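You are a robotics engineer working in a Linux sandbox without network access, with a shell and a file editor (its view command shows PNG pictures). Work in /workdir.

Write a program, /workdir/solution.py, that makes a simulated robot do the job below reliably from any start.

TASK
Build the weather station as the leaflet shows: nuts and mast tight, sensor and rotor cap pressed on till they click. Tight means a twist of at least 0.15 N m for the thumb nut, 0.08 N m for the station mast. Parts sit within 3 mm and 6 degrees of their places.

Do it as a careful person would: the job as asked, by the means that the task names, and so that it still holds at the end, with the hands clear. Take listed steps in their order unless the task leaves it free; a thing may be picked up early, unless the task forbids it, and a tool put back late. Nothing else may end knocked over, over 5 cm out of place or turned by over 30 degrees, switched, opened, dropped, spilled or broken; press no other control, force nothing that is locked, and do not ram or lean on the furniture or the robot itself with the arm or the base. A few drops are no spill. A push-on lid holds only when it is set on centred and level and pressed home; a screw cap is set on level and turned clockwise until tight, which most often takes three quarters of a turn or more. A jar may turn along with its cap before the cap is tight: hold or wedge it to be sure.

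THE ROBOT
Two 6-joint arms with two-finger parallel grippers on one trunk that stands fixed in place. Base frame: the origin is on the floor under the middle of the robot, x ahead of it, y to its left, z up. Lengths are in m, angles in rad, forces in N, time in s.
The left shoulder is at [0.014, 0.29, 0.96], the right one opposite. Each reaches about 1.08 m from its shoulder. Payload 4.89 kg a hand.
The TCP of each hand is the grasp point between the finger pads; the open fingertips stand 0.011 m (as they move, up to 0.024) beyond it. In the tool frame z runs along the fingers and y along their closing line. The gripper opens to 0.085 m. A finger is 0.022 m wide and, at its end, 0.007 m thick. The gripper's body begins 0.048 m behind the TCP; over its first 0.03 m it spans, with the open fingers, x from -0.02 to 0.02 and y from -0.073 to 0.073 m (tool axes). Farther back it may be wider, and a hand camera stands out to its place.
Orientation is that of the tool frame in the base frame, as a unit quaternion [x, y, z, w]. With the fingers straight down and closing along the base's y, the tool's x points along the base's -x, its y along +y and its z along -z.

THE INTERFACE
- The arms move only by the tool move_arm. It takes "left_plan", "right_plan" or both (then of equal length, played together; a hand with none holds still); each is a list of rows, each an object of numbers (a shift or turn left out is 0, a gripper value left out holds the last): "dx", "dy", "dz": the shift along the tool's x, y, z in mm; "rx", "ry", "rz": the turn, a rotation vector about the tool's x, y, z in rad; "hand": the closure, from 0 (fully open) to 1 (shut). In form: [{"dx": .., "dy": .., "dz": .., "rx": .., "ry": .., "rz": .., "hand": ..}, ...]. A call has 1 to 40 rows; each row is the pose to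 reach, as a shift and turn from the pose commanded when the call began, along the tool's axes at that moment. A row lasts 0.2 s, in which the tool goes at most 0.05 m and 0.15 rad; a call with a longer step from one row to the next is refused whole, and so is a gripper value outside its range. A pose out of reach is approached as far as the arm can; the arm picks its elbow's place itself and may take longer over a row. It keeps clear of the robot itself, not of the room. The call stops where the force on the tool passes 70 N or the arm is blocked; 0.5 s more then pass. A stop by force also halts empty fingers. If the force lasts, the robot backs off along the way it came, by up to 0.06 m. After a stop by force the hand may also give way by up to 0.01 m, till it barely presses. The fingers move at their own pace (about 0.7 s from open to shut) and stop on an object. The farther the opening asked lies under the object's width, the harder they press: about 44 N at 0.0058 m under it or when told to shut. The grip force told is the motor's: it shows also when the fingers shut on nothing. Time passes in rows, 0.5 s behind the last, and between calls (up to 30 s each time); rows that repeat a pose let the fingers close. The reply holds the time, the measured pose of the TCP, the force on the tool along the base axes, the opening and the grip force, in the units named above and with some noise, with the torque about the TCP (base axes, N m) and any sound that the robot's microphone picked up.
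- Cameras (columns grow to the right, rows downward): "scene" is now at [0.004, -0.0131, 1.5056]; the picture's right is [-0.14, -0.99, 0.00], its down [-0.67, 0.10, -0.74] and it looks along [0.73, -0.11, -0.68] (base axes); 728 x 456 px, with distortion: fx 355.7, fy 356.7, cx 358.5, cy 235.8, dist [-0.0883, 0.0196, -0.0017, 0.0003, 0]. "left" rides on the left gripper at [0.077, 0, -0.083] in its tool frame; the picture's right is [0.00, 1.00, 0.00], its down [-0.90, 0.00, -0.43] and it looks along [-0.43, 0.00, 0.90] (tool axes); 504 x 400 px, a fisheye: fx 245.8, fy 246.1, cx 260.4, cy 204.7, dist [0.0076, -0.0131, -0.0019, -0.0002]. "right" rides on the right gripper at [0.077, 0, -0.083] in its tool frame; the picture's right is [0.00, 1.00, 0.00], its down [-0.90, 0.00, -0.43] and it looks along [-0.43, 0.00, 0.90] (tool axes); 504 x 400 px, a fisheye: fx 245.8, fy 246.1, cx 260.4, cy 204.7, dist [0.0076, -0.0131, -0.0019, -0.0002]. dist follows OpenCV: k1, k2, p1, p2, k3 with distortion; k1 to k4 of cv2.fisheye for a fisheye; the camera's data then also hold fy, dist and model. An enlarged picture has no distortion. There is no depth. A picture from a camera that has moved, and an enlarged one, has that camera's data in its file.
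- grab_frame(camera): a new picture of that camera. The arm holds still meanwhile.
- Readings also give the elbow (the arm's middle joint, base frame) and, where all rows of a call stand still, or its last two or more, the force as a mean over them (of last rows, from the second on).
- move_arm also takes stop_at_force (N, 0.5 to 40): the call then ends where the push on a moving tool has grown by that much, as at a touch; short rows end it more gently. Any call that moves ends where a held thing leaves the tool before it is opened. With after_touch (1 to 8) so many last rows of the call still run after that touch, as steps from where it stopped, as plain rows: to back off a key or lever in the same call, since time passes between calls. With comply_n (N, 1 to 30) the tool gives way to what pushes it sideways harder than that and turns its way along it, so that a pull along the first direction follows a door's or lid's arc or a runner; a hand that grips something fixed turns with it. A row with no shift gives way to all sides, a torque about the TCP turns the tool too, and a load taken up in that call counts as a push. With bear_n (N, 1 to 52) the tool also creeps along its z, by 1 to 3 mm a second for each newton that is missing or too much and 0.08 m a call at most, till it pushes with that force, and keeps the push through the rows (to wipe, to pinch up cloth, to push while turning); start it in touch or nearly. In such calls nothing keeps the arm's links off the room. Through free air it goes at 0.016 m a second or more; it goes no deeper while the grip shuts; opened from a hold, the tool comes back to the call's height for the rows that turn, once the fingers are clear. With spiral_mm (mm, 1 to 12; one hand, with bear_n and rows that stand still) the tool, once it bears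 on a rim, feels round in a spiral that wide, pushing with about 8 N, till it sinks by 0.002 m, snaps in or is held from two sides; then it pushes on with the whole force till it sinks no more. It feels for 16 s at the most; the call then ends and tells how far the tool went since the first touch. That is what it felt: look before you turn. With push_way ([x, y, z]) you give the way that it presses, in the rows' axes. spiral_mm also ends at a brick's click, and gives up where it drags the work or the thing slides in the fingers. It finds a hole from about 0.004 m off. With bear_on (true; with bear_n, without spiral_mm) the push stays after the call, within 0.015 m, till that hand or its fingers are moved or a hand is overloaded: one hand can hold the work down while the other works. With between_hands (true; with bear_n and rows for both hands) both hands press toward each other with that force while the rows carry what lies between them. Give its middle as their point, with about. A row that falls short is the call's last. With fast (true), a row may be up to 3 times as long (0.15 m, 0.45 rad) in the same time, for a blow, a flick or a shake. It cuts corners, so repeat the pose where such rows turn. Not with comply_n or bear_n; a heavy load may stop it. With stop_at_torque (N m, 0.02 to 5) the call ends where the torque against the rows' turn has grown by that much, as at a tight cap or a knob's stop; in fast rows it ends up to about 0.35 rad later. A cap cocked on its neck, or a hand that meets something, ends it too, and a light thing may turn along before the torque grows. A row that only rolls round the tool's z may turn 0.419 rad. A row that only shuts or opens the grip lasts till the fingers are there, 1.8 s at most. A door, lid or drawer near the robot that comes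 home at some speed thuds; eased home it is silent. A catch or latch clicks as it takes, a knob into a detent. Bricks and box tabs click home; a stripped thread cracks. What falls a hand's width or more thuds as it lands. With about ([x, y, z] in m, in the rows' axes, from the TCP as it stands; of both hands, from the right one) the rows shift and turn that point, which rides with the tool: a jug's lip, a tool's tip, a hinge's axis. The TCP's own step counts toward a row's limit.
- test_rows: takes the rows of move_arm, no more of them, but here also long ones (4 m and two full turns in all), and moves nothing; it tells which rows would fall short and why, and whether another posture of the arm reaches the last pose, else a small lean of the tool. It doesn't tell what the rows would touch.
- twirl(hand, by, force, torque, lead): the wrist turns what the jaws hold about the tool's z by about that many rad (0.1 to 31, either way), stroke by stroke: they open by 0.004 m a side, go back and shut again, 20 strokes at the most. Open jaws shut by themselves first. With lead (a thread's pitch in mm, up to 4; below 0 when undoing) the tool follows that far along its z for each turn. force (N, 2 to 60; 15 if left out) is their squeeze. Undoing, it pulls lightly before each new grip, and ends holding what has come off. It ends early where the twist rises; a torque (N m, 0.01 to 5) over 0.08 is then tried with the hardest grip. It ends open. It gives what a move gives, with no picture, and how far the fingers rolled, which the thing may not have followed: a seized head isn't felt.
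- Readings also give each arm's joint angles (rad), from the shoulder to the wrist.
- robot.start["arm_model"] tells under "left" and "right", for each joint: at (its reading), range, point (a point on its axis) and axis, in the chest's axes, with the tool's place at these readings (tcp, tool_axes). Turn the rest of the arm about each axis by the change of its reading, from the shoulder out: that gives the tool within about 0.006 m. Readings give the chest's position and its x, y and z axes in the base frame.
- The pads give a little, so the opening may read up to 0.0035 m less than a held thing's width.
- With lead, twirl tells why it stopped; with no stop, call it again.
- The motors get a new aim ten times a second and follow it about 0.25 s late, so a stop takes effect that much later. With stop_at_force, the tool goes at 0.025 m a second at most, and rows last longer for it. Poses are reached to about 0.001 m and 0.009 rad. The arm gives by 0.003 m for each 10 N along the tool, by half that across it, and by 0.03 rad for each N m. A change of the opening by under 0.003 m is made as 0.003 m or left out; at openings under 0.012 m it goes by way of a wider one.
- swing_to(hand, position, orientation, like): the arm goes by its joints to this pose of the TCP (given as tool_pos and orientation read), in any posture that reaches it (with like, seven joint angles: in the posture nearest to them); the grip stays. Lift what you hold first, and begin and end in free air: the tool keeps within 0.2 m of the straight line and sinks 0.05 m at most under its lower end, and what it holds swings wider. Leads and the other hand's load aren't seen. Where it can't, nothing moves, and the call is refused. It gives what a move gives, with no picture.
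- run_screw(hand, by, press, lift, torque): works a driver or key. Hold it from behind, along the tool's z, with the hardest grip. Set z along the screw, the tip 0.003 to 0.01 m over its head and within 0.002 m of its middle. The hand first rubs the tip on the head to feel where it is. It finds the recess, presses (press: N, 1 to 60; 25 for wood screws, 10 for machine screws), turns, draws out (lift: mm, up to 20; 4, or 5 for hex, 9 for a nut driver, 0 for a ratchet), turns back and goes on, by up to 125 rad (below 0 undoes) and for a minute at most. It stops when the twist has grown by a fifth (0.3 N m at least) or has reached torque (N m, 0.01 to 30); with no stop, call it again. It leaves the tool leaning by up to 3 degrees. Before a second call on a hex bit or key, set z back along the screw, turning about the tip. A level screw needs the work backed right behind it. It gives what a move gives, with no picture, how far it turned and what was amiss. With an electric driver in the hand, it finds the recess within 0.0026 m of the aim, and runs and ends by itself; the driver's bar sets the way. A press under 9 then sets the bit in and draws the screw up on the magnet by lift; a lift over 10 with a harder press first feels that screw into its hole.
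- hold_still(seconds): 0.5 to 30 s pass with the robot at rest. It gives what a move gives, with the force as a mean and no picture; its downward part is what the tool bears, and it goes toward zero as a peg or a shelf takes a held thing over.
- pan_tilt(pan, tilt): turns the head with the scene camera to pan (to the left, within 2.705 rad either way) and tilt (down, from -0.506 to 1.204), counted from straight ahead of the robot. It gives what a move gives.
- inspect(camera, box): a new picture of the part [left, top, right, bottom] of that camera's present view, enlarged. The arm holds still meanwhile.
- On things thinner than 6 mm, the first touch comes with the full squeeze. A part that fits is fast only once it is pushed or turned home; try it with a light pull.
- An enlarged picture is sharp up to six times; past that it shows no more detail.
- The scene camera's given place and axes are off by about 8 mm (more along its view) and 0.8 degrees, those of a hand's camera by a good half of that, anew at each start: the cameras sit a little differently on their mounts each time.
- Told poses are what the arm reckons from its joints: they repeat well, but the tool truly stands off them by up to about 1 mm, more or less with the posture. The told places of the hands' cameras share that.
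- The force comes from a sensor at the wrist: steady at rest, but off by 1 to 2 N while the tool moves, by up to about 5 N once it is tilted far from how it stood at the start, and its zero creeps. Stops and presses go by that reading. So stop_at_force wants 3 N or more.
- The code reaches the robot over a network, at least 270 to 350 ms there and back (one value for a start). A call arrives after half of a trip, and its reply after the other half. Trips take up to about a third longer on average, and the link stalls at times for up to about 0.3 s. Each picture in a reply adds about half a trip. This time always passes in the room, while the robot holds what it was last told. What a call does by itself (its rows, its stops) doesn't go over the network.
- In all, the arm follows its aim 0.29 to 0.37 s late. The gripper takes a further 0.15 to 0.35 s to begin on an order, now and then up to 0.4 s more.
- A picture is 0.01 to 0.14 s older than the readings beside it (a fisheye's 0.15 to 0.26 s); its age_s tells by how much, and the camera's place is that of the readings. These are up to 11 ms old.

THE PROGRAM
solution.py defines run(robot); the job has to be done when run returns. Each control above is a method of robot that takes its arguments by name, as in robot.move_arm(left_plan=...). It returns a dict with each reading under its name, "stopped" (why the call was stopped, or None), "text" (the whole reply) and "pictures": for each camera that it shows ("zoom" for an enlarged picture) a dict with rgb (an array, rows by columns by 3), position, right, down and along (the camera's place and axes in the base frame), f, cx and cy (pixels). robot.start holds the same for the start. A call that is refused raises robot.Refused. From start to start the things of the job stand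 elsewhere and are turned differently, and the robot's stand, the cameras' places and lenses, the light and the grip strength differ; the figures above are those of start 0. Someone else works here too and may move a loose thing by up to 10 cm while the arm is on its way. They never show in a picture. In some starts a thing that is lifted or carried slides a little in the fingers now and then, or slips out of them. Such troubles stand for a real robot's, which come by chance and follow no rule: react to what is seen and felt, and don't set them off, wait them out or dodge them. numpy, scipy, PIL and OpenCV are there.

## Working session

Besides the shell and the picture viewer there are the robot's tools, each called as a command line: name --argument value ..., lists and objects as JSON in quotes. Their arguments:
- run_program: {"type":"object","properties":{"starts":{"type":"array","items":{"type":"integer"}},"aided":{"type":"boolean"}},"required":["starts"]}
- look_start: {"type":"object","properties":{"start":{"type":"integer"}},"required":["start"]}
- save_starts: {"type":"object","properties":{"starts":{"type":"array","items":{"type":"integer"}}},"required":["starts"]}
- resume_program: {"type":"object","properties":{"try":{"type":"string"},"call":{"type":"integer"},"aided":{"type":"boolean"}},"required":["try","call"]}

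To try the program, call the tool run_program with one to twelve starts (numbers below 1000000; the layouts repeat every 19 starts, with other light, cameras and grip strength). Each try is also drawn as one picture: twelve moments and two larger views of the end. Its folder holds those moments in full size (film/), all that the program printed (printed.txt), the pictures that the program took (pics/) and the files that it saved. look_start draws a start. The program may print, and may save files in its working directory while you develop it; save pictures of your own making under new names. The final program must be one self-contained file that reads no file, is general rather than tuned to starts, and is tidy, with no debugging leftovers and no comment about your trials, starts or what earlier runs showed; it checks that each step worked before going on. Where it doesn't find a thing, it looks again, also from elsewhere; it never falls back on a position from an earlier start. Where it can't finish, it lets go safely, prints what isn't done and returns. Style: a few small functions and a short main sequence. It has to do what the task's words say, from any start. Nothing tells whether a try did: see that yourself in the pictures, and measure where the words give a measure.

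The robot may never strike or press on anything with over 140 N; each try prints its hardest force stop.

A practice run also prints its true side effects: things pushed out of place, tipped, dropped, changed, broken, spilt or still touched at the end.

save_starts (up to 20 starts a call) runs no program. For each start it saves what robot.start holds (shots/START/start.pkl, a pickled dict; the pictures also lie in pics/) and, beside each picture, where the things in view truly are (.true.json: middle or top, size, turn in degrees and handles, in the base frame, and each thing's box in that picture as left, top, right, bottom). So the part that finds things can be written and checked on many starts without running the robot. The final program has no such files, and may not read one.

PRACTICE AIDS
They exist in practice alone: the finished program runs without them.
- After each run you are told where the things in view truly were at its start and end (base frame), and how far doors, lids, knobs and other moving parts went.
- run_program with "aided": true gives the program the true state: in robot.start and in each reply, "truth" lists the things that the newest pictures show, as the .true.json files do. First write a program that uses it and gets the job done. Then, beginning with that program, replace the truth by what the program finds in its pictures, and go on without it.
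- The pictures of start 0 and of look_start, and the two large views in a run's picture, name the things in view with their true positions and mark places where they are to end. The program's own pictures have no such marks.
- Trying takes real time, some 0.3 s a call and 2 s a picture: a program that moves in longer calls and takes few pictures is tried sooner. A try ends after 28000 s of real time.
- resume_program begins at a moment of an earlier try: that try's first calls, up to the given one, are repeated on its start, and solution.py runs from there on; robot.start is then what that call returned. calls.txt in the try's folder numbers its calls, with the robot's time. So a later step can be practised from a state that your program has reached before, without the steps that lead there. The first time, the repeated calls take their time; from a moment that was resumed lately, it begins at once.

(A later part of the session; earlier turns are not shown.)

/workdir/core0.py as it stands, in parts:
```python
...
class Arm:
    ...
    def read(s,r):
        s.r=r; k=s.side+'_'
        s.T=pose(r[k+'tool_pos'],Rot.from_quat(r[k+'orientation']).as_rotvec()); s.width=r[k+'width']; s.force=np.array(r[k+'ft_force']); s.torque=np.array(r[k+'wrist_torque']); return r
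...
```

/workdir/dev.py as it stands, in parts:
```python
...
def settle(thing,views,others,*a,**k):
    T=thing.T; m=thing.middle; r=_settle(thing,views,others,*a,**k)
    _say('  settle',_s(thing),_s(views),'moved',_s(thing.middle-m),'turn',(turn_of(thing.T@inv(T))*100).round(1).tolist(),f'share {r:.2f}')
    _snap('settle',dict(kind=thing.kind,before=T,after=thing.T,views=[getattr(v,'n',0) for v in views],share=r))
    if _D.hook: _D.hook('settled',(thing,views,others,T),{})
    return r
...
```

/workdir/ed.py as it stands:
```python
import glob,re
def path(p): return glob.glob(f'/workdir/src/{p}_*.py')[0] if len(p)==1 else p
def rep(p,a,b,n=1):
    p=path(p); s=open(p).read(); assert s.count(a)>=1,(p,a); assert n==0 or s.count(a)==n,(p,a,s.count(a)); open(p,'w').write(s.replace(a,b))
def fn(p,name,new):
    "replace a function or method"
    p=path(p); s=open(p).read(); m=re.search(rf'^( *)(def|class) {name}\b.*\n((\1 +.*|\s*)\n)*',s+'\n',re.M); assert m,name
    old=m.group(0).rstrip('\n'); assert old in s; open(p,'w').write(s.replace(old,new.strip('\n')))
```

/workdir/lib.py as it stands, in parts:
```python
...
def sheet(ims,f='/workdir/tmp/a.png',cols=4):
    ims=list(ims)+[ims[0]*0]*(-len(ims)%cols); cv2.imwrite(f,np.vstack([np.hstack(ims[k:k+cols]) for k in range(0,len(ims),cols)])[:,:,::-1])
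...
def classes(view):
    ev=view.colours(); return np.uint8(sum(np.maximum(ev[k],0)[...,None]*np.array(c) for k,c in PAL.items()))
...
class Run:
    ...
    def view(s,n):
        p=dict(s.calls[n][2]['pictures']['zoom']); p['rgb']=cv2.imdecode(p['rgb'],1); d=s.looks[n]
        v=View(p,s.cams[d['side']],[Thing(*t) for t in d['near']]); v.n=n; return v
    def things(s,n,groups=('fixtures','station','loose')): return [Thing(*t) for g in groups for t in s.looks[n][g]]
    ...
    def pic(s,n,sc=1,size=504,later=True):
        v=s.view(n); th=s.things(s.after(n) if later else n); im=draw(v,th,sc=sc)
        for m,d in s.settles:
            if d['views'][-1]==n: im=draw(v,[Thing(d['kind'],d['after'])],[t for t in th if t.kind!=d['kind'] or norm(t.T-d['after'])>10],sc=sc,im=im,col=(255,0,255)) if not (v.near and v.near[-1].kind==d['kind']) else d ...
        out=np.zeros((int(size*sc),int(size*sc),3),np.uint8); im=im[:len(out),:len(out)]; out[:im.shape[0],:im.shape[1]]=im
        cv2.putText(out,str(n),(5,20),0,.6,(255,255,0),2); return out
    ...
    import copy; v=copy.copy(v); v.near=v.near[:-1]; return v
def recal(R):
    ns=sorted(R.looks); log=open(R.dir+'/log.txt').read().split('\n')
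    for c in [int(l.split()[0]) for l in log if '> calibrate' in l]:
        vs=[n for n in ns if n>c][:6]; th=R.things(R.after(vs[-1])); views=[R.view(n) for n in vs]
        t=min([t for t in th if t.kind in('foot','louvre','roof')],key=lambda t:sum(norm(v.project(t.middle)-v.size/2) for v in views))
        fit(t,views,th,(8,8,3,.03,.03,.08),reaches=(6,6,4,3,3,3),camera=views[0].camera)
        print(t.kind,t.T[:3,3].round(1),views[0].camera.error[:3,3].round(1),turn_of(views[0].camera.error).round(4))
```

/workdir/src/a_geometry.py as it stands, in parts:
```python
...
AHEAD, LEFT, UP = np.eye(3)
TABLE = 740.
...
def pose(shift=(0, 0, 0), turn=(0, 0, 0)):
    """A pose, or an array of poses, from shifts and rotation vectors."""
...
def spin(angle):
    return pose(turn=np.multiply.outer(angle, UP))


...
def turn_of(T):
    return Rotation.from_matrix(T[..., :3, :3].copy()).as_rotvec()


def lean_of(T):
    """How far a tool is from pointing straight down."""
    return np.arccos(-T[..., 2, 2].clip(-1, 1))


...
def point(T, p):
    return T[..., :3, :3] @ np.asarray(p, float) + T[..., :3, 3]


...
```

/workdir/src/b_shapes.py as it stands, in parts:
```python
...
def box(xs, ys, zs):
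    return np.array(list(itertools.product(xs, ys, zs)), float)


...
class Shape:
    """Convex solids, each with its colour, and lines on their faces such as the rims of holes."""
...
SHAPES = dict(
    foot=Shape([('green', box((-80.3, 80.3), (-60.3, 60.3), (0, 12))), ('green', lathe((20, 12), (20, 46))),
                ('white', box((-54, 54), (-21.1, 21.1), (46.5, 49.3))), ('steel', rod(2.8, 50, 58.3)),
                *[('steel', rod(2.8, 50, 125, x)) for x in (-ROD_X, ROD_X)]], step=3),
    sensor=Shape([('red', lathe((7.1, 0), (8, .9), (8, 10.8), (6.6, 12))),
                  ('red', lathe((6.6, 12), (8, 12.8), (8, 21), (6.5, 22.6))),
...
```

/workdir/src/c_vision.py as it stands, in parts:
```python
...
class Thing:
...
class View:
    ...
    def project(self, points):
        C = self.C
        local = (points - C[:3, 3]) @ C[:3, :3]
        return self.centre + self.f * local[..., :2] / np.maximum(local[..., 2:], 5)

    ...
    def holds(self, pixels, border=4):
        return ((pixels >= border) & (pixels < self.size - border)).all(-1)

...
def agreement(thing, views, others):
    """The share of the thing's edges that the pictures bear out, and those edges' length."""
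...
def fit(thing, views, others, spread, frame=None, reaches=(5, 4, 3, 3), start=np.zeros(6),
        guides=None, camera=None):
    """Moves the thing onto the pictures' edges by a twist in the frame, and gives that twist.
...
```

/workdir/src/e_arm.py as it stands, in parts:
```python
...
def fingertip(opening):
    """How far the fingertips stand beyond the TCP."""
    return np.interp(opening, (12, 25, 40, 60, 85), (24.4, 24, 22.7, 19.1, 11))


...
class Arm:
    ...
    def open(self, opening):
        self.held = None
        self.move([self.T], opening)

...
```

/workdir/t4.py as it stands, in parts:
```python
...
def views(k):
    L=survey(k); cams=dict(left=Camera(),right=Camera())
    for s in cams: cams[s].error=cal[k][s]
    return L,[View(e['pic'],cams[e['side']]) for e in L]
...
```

View /workdir/tmp/a.png

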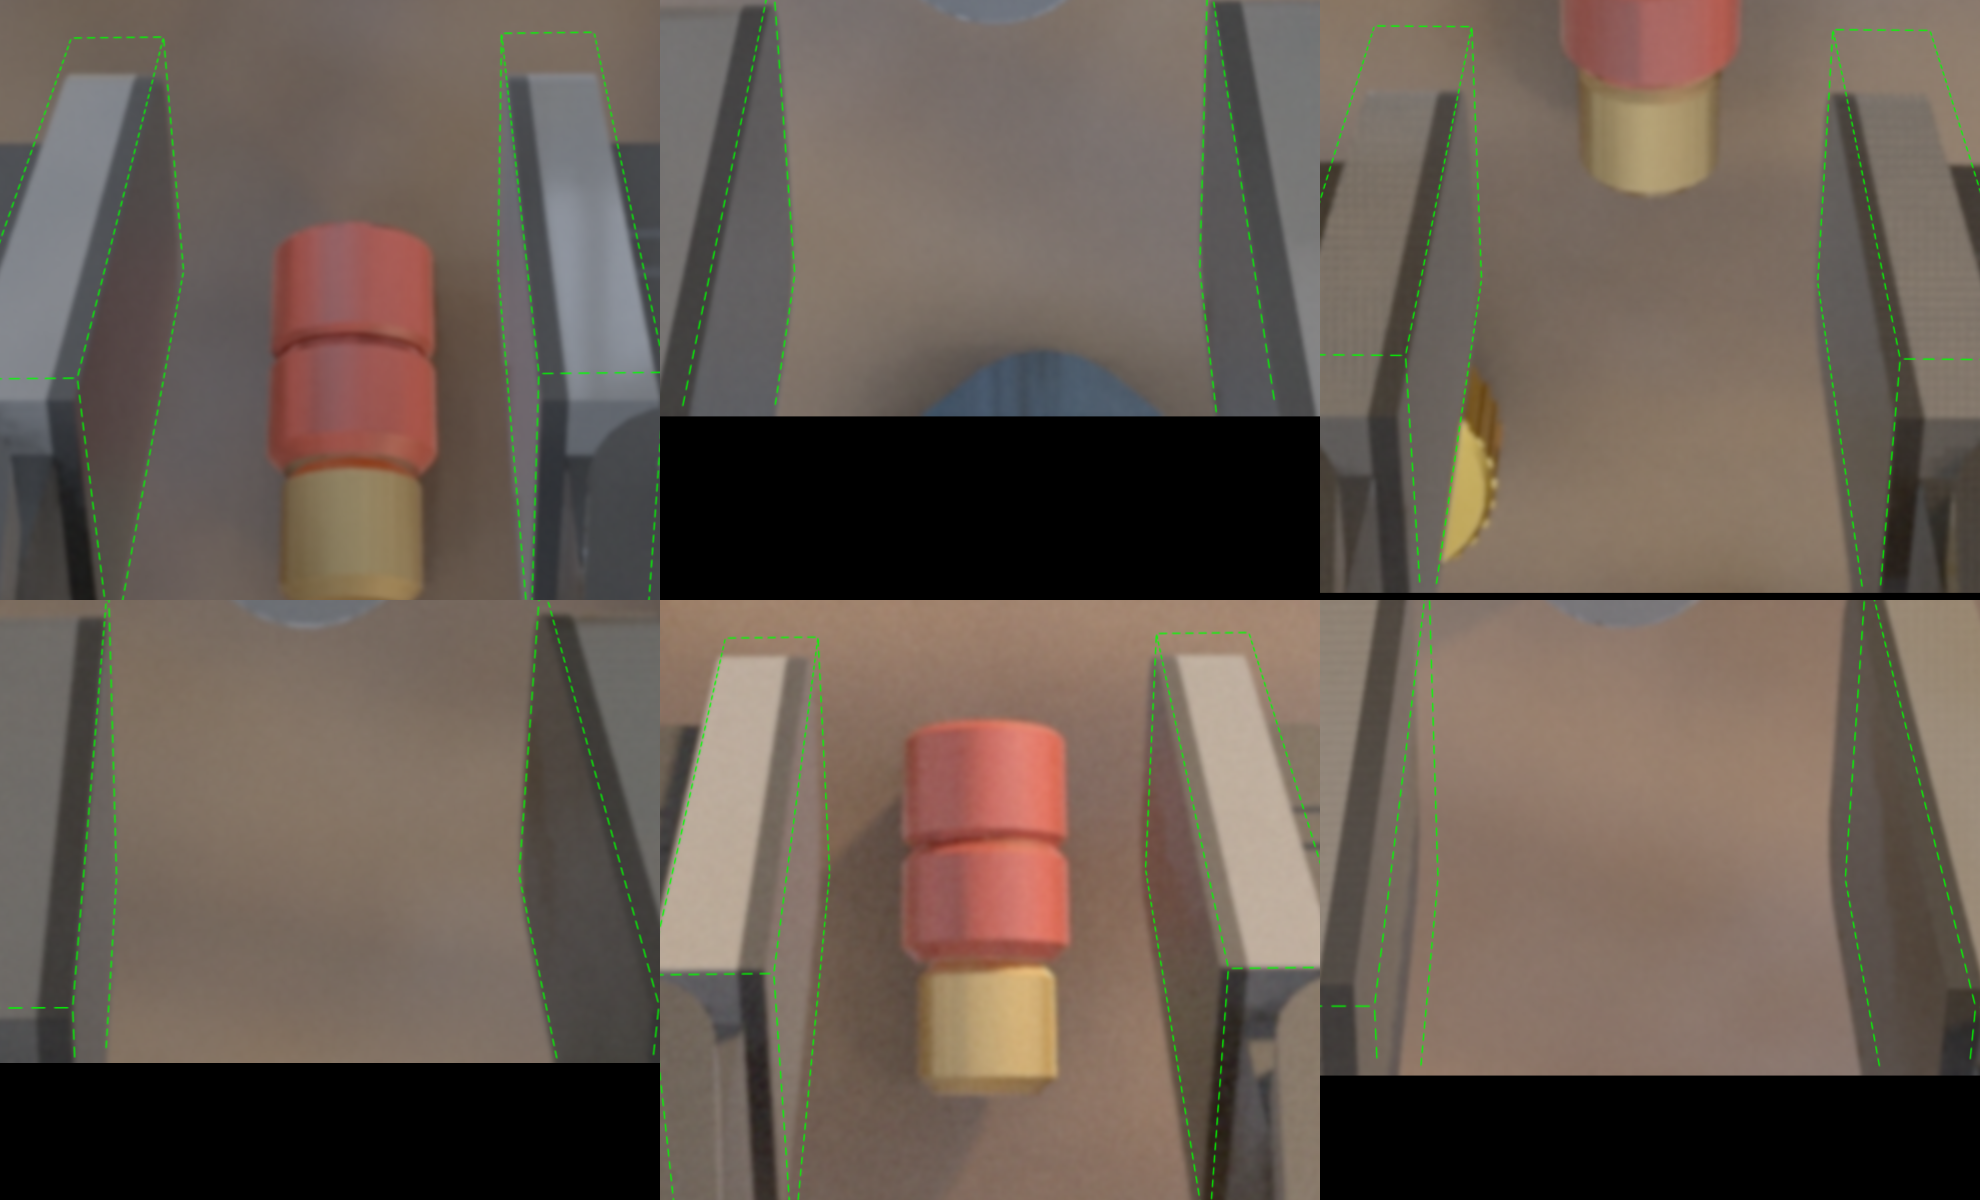

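```bash
cd /workdir && python3 - <<'E'
from ed import *
rep('lib.py',"def recal(R):","def recal(R,zs=.2,quiet=False):")
rep('lib.py',"fit(t,views,th,(8,8,3,.03,.03,.08),reaches=(6,6,4,3,3,3),camera=views[0].camera)\n        print(","t.T=pose(np.r_[t.T[:2,3],TABLE])@spin(turn_of(t.T)[2]); views[0].camera.error=views[0].camera.error.copy()\n        for _ in 0,1: fit(t,views,th,(8,8,zs,.001,.001,.08),reaches=(8,6,4,3,3,3),camera=views[0].camera)\n        if not quiet: print(")
E
cat > tmp/s.py <<'E'
exec(open('/workdir/lib.py').read())
def pads(w):
    return Shape([('grey',box((-11,11),(s*w/2,s*(w/2+7)),(-37.5,0))) for s in(-1,1)],step=1)
for zs in (3,.1):
  for s in (76,80,91):
    R=Run(s); recal(R,zs)
    for side in ('left','right'):
        out=[]
        for n in [n for n,L in R.looks.items() if L['side']==side and 12<L['width']<70 and L['grasp'] is None and n>60][:40]:
            v=R.view(n); L=R.looks[n]; SHAPES['pad']=pads(L['width']); t=Thing('pad',L['T']@pose((fingertip(L['width'])-2)*UP)); v.near=[]
            if not v.holds(v.project(t.corners)).all(): continue
            T=t.T; sh=settle(t,[v],[],(1.5,1,1.5,1e-4,1e-4,1e-4),frame=T); out.append(np.r_[(inv(T)@t.T)[:3,3],L['width'],sh])
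        if out: out=np.array(out); print('   ',s,side,len(out),np.median(out,0).round(2),out.std(0).round(2))
E
python3 tmp/s.py
```

```text
louvre [716.3 -93.9 741. ] [ 2.9  2.5 -0.7] [ 0.0057 -0.0035  0.0132]
louvre [787.2  75.9 742. ] [ 6.1  3.5 -0.9] [-0.0027 -0.0083  0.0099]
    76 left 1 [-1.18 -0.24  0.88 25.6   0.53] [0. 0. 0. 0. 0.]
    76 right 9 [-1.01e+00  5.00e-02  2.62e+00  6.48e+01  6.70e-01] [0.22 0.26 0.26 3.99 0.02]
louvre [748.8 -16.2 740.1] [-6.1  3.2 -3.8] [-0.005   0.0005  0.006 ]
louvre [749.2 -16.2 742.5] [-0.4 13.1 -0.9] [ 0.0084  0.007  -0.0076]
    80 left 7 [-2.63 -0.16 -0.17 65.2   0.7 ] [0.08 0.19 0.15 0.28 0.01]
    80 right 3 [-0.72 -0.19  2.61 64.    0.66] [0.39 0.26 0.33 5.7  0.05]
louvre [ 649.1 -134.3  739.7] [-3.8  5.4 -0.5] [-0.0001  0.0037 -0.0018]
louvre [654.4  58.3 740.6] [-2.4  2.6 -7.1] [-0.001   0.0059  0.0109]
    91 left 1 [-0.07 -0.63  1.97 25.6   0.61] [0. 0. 0. 0. 0.]
    91 right 3 [-0.38 -0.75  3.41 63.7   0.69] [0.32 0.09 0.38 5.78 0.03]
louvre [716.3 -93.9 740. ] [ 2.9  1.2 -0. ] [ 0.0029 -0.0036  0.0131]
louvre [787.2  75.9 740.1] [6.  0.9 0.4] [-0.0079 -0.0085  0.0112]
    76 left 1 [ 0.11 -0.33  2.86 25.6   0.52] [0. 0. 0. 0. 0.]
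    76 right 9 [-0.33  0.08  3.55 64.8   0.67] [0.22 0.26 0.26 3.99 0.02]
louvre [748.8 -16.2 740. ] [-6.1  3.1 -3.8] [-0.0053  0.0005  0.0061]
louvre [749.2 -16.3 740. ] [-0.5  9.9  0.7] [ 0.0019  0.0072 -0.0084]
    80 left 8 [-0.92 -0.17  2.25 65.2   0.7 ] [ 0.42  0.25  0.19 12.7   0.03]
    80 right 3 [-0.65 -0.19  2.71 64.    0.66] [0.39 0.26 0.32 5.7  0.05]
louvre [ 649.1 -134.3  740. ] [-3.8  5.8 -0.7] [ 0.0007  0.0037 -0.0018]
louvre [654.4  58.3 740. ] [-2.4  1.8 -6.7] [-0.0028  0.0059  0.0112]
    91 left 1 [ 0.29 -0.65  2.66 25.6   0.61] [0. 0. 0. 0. 0.]
    91 right 3 [-0.59 -0.75  3.14 63.7   0.69] [0.32 0.09 0.37 5.78 0.03]
```

```bash
cd /workdir && cat > tmp/s.py <<'E'
exec(open('/workdir/lib.py').read())
def toolT(R,n,side):
    r=R.calls[n][2]; return pose(1000*np.array(r[side+'_tool_pos']),Rotation.from_quat(r[side+'_orientation']).as_rotvec())
for s in (76,80,91):
  R=Run(s); recal(R,.1,True); print(s); done=0
  for i,(n,d) in enumerate(R.settles):
    L=R.looks[n]
    if L['grasp'] is None or len(d['views'])!=1 or d['kind']=='foot' or n>300: continue
    j=next((j for j in range(i-1,0,-1) if R.settles[j][1]['kind']==d['kind']),None); m,e=R.settles[j]
    if R.looks[m]['grasp'] is not None: continue
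    side=L['side']; t=Thing(e['kind'],e['after']); vs=[R.view(k) for k in e['views']]; oth=[o for o in R.things(m) if norm(o.T[:3,3]-t.T[:3,3])>5]
    grip=next(k for k in range(m+2,n) if R.calls[k][0]=='move_arm' and R.calls[k][1][side+'_plan'][0].get('hand')==1)
    fit(t,vs,oth,(2,2,3,.001,.001,.03),reaches=(8,6,4,3,3)); Tg=toolT(R,grip,side); G=inv(t.T)@Tg; G=G@pose((0,point(inv(G),t.shape.middle)[1]*(t.kind!='louvre'),0))
    T=L['T']; v=R.view(n); part=v.near[-1]; part.T=T@inv(G); m0=part.middle; T0=part.T; s0=agreement(part,[v],[])[0]; out=f'{n} {side[0]} {t.kind} z{t.T[2,3]-740:.1f} lean {lean_of(Tg):.2f} {lean_of(T):.2f} s0 {s0:.2f}'
    for sp in ((.5,.5,.7,.004,.01,.01),(2,.5,3,.01,.15,.03)):
        part.T=T0; sh=settle(part,[v],[],sp,frame=T@pose(15*UP)); out+=f' | {((part.middle-m0)@T[:3,:3]).round(1)} {(100*turn_of(part.T@inv(T0))@T[:3,:3]).round(1)} {sh:.2f}'
    print(out)
E
python3 tmp/s.py | sed 's/  */ /g'
```

```text
76
79 r louvre z-0.4 lean 0.00 0.01 s0 0.71 | [ 0. -0.3 0.1] [ 0. -0.1 0.4] 0.83 | [ 0. -0.3 0.1] [ 0.1 -0.1 0.4] 0.83
119 l sensor z8.4 lean 1.05 0.52 s0 0.48 | [-0.5 -0.5 -0.1] [ 0.2 -1. -0.6] 0.66 | [-0.5 -0.5 -0.2] [ 0.6 -2.7 -1.1] 0.68
141 r spacer z0.6 lean 0.01 0.01 s0 0.29 | [0. 0. 0.8] [-0. -0.4 0. ] 0.86 | [-0.2 0. 1. ] [-0.1 -0.7 0.1] 0.86
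163 r spacer z0.7 lean 0.00 0.01 s0 0.31 | [-0.1 0.4 0.9] [-0.1 -0.2 0. ] 0.79 | [-0.4 0.4 1.3] [-0.2 -0.4 0.1] 0.80
185 r louvre z-0.0 lean 0.01 0.01 s0 0.43 | [0.8 0.3 0.1] [ 0.1 -0.5 -0.4] 0.77 | [0.8 0.3 0.1] [ 0.3 -0.5 -0.4] 0.78
239 r louvre z0.2 lean 0.00 0.00 s0 0.51 | [0. 0.4 0.5] [ 0. -0.2 0.3] 0.80 | [-0. 0.4 0.5] [ 0.2 -0.3 0.3] 0.80
264 r louvre z0.2 lean 0.26 0.27 s0 0.44 | [-0.3 0.5 0.7] [ 0. -0.2 0.3] 0.81 | [-0.3 0.5 0.8] [ 0.1 -0.3 0.3] 0.81
80
77 r louvre z0.0 lean 0.00 0.01 s0 0.51 | [-1.1 -0.2 0.5] [-0. -0.2 -0.2] 0.81 | [-1.2 -0.2 0.6] [-0.1 -0.3 -0.2] 0.81
115 l sensor z8.0 lean 0.01 0.01 s0 0.35 | [ 0. -0.4 1. ] [ 0. 0.2 -0.3] 0.74 | [-0.1 -0.3 1.3] [ 0.1 0.1 -0.4] 0.75
133 l sensor z7.3 lean 1.05 0.52 s0 0.29 | [-0.6 0.1 -1. ] [-0. -0.6 0.1] 0.69 | [-0.7 0.3 -1.1] [-0.6 -2.7 1.9] 0.71
189 l sensor z0.6 lean 0.00 0.00 s0 0.48 | [0.2 0.1 0.6] [-0. -0.4 -0. ] 0.76 | [0.1 0.1 0.7] [-0.1 -0.4 -0.2] 0.77
214 r spacer z0.3 lean 0.01 0.01 s0 0.44 | [-0.1 -0.4 0.7] [ 0.1 0.2 -0. ] 0.78 | [-0.4 -0.4 1.1] [ 0.4 0.3 -0.5] 0.78
247 r spacer z0.5 lean 0.01 0.01 s0 0.61 | [-0.2 -0.2 0.6] [0.1 0.1 0. ] 0.80 | [-0.5 -0.2 1. ] [0.2 0.1 0.4] 0.82
266 r louvre z-0.1 lean 0.00 0.00 s0 0.59 | [0.2 0.2 0.5] [ 0. -0. -0.] 0.78 | [0.2 0.2 0.5] [ 0.1 -0. -0. ] 0.78
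91
77 r louvre z0.4 lean 0.01 0.01 s0 0.29 | [-0.9 -0.7 0.9] [-0. 0.3 -0.2] 0.88 | [-1. -0.7 1.1] [-0. 0.1 -0.2] 0.89
116 l sensor z9.1 lean 0.79 0.78 s0 0.34 | [-0.9 -0.5 0. ] [-0.1 -1.3 1. ] 0.56 | [-2.2 -0.6 1.4] [-0.1 -5.3 2.6] 0.63
156 r spacer z-0.8 lean 0.01 0.01 s0 0.26 | [-1. -1. -0.3] [ 0.1 0.3 -0. ] 0.82 | [-1.3 -1. 0. ] [0.3 0.4 0.2] 0.82
180 r spacer z-0.6 lean 0.00 0.01 s0 0.39 | [-0.2 -0.9 0.1] [0.1 0.4 0.1] 0.82 | [-0.3 -0.9 0.2] [0.2 0.5 0.5] 0.82
199 r louvre z0.3 lean 0.26 0.26 s0 0.44 | [ 0. -0.5 1. ] [-0.1 0.3 -0.4] 0.82 | [ 0. -0.5 1.1] [-0.3 0.3 -0.3] 0.82
220 r spacer z0.2 lean 0.25 0.25 s0 0.39 | [-0.5 -0.5 0. ] [0. 0.4 0. ] 0.83 | [-0.8 -0.5 0.4] [0.2 0.2 0.1] 0.84
258 l spacer z-0.3 lean 0.25 0.25 s0 0.44 | [-0.3 -0.8 0.4] [ 0. -0. -0.1] 0.77 | [-0.6 -0.8 0.8] [ 0.1 -0.1 -0.3] 0.78
```

```bash
cd /workdir && grep -n "" runs/020_start91/log.txt | awk '$2>=265 && $2<=560' | grep "louvre\|Mishap\|move_arm" | grep -v "examine\|find" | cut -d: -f2- | cut -c1-5,19-150 | sed 's/   */ /g' | awk 'NR<=22 || NR>95' | head -50; cat > tmp/s.py <<'E'
exec(open('/workdir/lib.py').read())
R=Run(91)
ns=[n for n in sorted(R.looks) if n>265]
sheet([R.pic(n,1.) for n in ns[:4]+[555,558]+ns[-2:] if n in R.looks],cols=4)
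E
python3 tmp/s.py
```

```text
 265 > mount louvre#7
 265 > bring louvre#7
 269 settle louvre(654.3,58.4,0.5 up1.00) (v267 v269) moved [0.4, -1.1, 0.5] turn [0.0, 0.2, -6.8] share 0.74
 269 discover +louvre(653.9,60.2,15.8 up1.00 c0.63)
 269 locate +louvre(653.9,60.2,15.8 up1.00 c0.63) -louvre(656.0,52.2,10.3 up1.00 c0.82)
 277 settle louvre(655.1,58.5,0.2 up1.00) (v275 v277) moved [0.3, 0.8, -15.8] turn [-0.2, -1.8, -7.1] share 0.47
 277 discover +louvre(654.7,56.4,15.8 up1.00 c0.64)
 277 locate +louvre(654.7,56.4,15.8 up1.00 c0.64) -louvre(653.9,60.2,15.8 up1.00 c0.63)
 285 settle louvre(654.4,58.6,0.9 up1.00) (v283 v285) moved [-0.3, 1.3, -15.1] turn [0.2, -0.2, -6.9] share 0.67
 285 discover +louvre(654.4,57.7,16.3 up1.00 c0.62)
 285 locate +louvre(654.4,57.7,16.3 up1.00 c0.62) -louvre(654.7,56.4,15.8 up1.00 c0.64)
 295 settle louvre(654.4,58.5,0.3 up1.00) (v293 v295) moved [-0.1, 0.7, -15.7] turn [-0.3, -1.0, -7.1] share 0.67
 295 discover +louvre(654.8,56.3,15.9 up1.00 c0.61)
 295 locate +louvre(654.8,56.3,15.9 up1.00 c0.61) -louvre(654.4,57.7,16.3 up1.00 c0.62)
 303 settle louvre(654.3,58.5,0.7 up1.00) (v301 v303) moved [-0.1, 1.9, -15.3] turn [-1.0, 0.0, -7.1] share 0.68
 303 discover +louvre(654.5,56.2,16.0 up1.00 c0.63)
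 303 locate +louvre(654.5,56.2,16.0 up1.00 c0.63) -louvre(654.8,56.3,15.9 up1.00 c0.61)
 313 settle louvre(654.4,58.5,0.1 up1.00) (v311 v313) moved [-0.2, 1.5, -15.9] turn [-0.5, -0.4, -6.9] share 0.71
 313 discover +louvre(654.8,56.7,16.0 up1.00 c0.61)
 313 locate +louvre(654.8,56.7,16.0 up1.00 c0.61) -louvre(654.5,56.2,16.0 up1.00 c0.63)
 321 settle louvre(654.3,58.6,0.5 up1.00) (v319 v321) moved [-0.4, 1.9, -15.5] turn [-0.3, -0.1, -6.9] share 0.72
 321 discover +louvre(654.8,56.8,16.0 up1.00 c0.61)
 486 settle louvre(654.1,58.6,9.3 up-1.00) (v484 v486) moved [0.0, 2.1, -20.7] turn [0.1, -1.4, -6.8] share 0.77
 486 discover +louvre(654.5,56.2,15.8 up1.00 c0.63)
 486 locate +louvre(654.5,56.2,15.8 up1.00 c0.63) -louvre(654.5,57.0,16.0 up1.00 c0.61)
 494 settle louvre(654.2,58.4,0.6 up1.00) (v492 v494) moved [-0.3, 1.4, -15.4] turn [-0.1, 0.1, -6.9] share 0.72
 494 settle louvre(652.8,58.8,8.5 up-1.00) (v492 v494) moved [-1.2, 2.6, -21.5] turn [-0.6, -7.0, -6.3] share 0.38
 494 discover +louvre(654.6,56.4,15.8 up1.00 c0.65)
 494 locate +louvre(654.6,56.4,15.8 up1.00 c0.65) -louvre(654.5,56.2,15.8 up1.00 c0.63)
 500 settle louvre(654.2,58.4,0.8 up1.00) (v498 v500) moved [0.3, -0.4, -15.2] turn [0.1, 0.3, -6.8] share 0.75
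 500 settle louvre(654.2,58.4,9.4 up-1.00) (v498 v500) moved [-0.4, 2.0, -20.6] turn [0.1, 0.1, -6.8] share 0.90
 500 discover +louvre(654.4,58.0,29.7 up-1.00 c0.76)
 500 locate +louvre(654.4,58.0,29.7 up-1.00 c0.76) -louvre(654.6,56.4,15.8 up1.00 c0.65)
 506 settle louvre(654.2,58.3,1.1 up1.00) (v504 v506) moved [0.5, -2.0, -14.9] turn [-0.5, 0.9, -7.0] share 0.69
 506 settle louvre(654.2,58.4,9.6 up-1.00) (v504 v506) moved [0.7, -2.8, -20.4] turn [-0.8, -0.6, -6.9] share 0.74
 506 discover +louvre(653.8,60.0,15.7 up1.00 c0.66)
 506 locate +louvre(653.8,60.0,15.7 up1.00 c0.66) -louvre(654.4,58.0,29.7 up-1.00 c0.76)
 512 settle louvre(654.3,58.2,0.9 up1.00) (v510 v512) moved [0.6, -2.2, -15.1] turn [-0.5, -0.2, -6.9] share 0.79
 512 settle louvre(654.3,58.4,9.7 up-1.00) (v510 v512) moved [0.9, -3.3, -20.3] turn [-0.8, 0.1, -6.8] share 0.89
 512 discover +louvre(653.4,60.6,15.8 up1.00 c0.66)
 512 locate +louvre(653.4,60.6,15.8 up1.00 c0.66) -louvre(653.8,60.0,15.7 up1.00 c0.66)
 518 settle louvre(654.3,58.4,0.7 up1.00) (v516 v518) moved [0.4, -0.3, -15.3] turn [0.4, 0.1, -6.7] share 0.71
 518 settle louvre(654.1,58.4,9.3 up-1.00) (v516 v518) moved [0.2, -0.3, -20.7] turn [0.1, 0.0, -6.8] share 0.91
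 518 discover +louvre(654.2,58.2,29.7 up-1.00 c0.78)
 518 locate +louvre(654.2,58.2,29.7 up-1.00 c0.78) -louvre(653.4,60.6,15.8 up1.00 c0.66)
 524 settle louvre(654.3,58.4,0.9 up1.00) (v522 v524) moved [1.1, -2.0, -15.1] turn [-0.1, -0.5, -6.8] share 0.74
 524 settle louvre(654.3,58.6,9.6 up-1.00) (v522 v524) moved [1.4, -3.0, -20.4] turn [-0.1, -3.4, -6.9] share 0.78
 524 discover +louvre(653.3,60.7,16.0 up1.00 c0.65)
 524 locate +louvre(653.3,60.7,16.0 up1.00 c0.65) -louvre(654.2,58.2,29.7 up-1.00 c0.78)
 530 settle louvre(654.4,56.0,18.4 up-0.98 c0.61) (v528 v530) moved [0.7, -4.4, -11.3] turn [21.3, 3.1, -3.6] share 0.60
```

View /workdir/tmp/a.png

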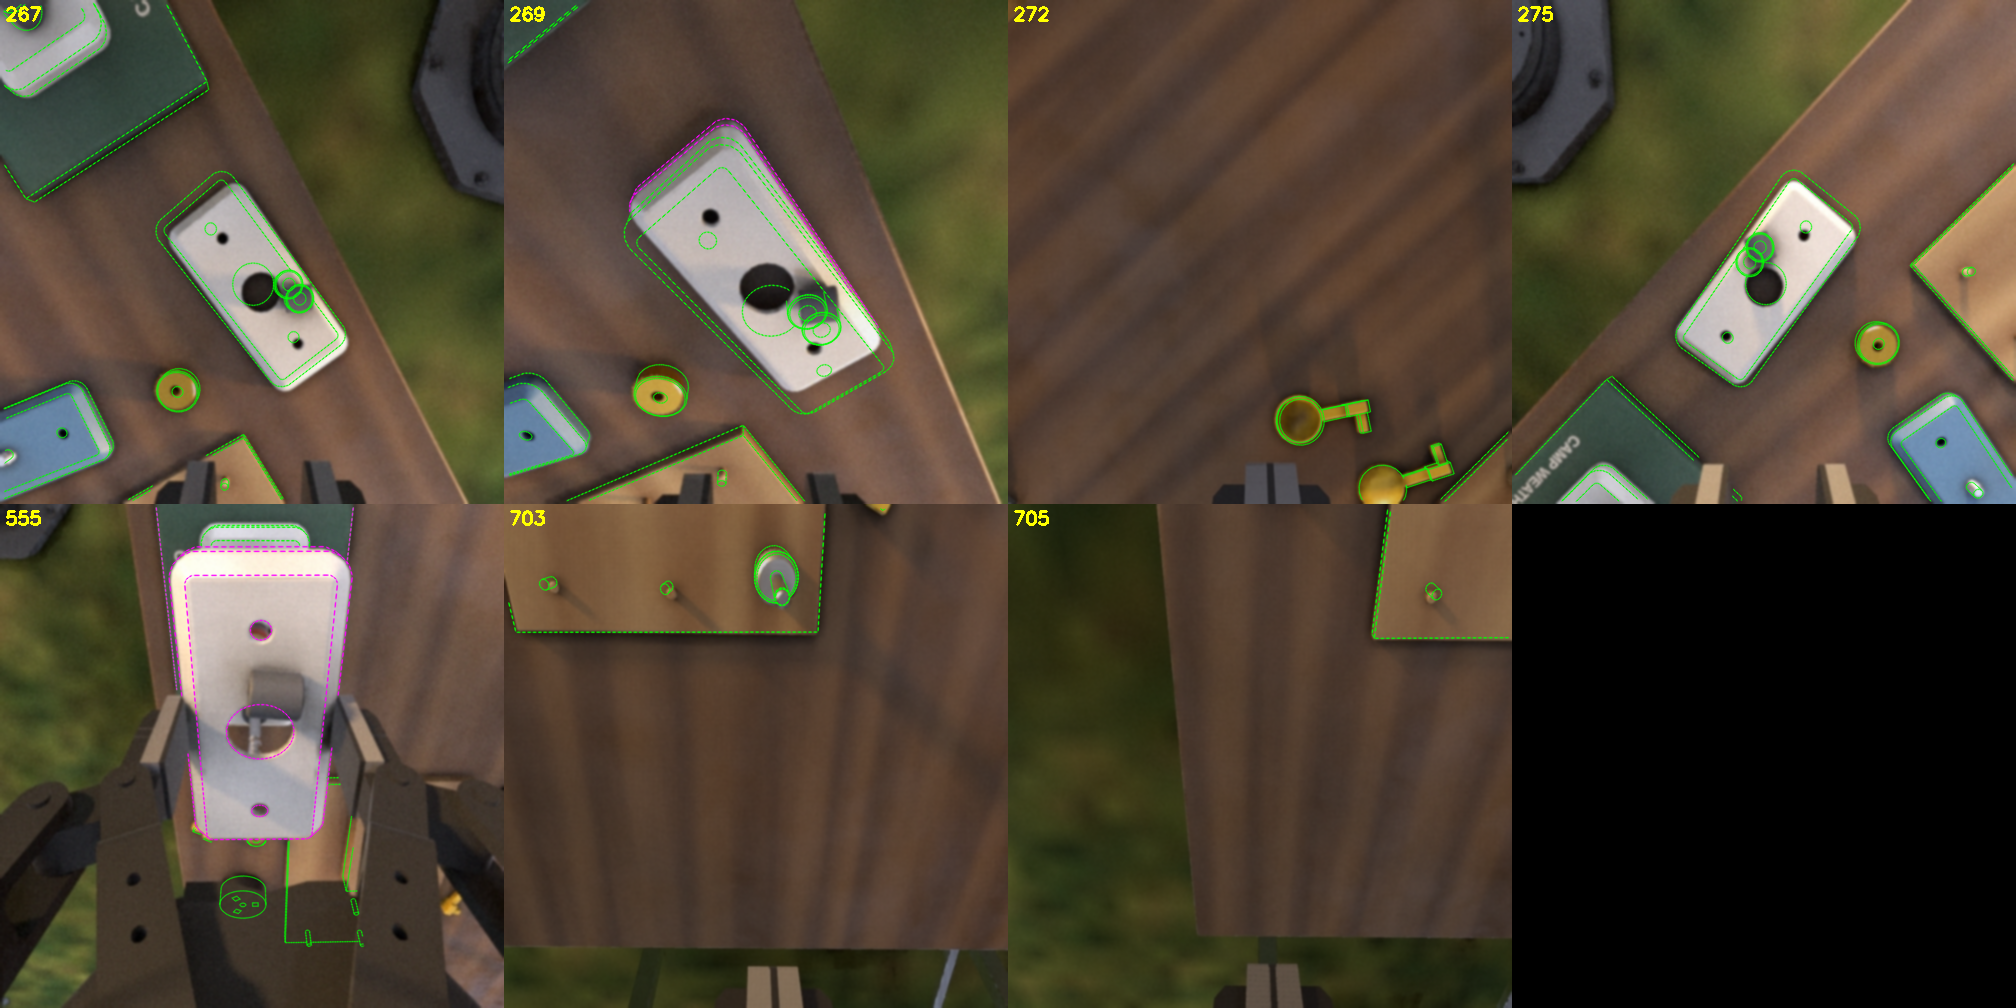

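```bash
cd /workdir && awk '$1>=1 && $1<=270' runs/020_start91/log.txt | grep "discover\|forget" | grep "(6[3-9][0-9].[0-9],[3-9][0-9]\." | cut -c1-5,19-400 | sed 's/   */ /g;s/ up1.00//g' | head -20; awk '$1>=560' runs/020_start91/log.txt | grep "discover\|forget" | grep "(6[3-9][0-9].[0-9],-1[0-9][0-9]\." | cut -c1-5,19-200 | sed 's/   */ /g' | head -12
```

```text
 9 discover +louvre(659.1,59.6,0.0 c0.93)
 56 discover +louvre(653.2,59.3,0.1 c0.92)
 71 forget -louvre(653.2,59.3,0.1 c0.92)
 104 discover +nut(729.0,84.2,-0.1 c0.95) +spacer(650.6,58.5,0.0 c0.65)
 241 discover +louvre(656.0,52.2,10.3 c0.82) +spacer(639.6,62.0,24.3 c0.78)
 267 discover +spacer(638.2,71.5,24.3 c0.65)
 269 discover +louvre(653.9,60.2,15.8 c0.63)
```

```bash
cd /workdir && cat > tmp/s.py <<'E'
exec(open('/workdir/lib.py').read())
R=Run(91)
c=[n for n in sorted(R.looks) if n>560 and R.view(n).holds(R.view(n).project(np.array([687.,-120,835])),60)]
print(c)
ns=[71,104,241]+c[-3:]
ims=[R.pic(n,1.,later=False) for n in ns]
def pad(im): o=np.zeros((504,504,3),np.uint8); o[:im.shape[0],:im.shape[1]]=im; return o
ims+=[pad(classes(R.view(n))) for n in (71,c[-1])]
sheet(ims,cols=4)
E
python3 tmp/s.py
```

```text
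[564, 578, 580, 585, 604, 642]
```

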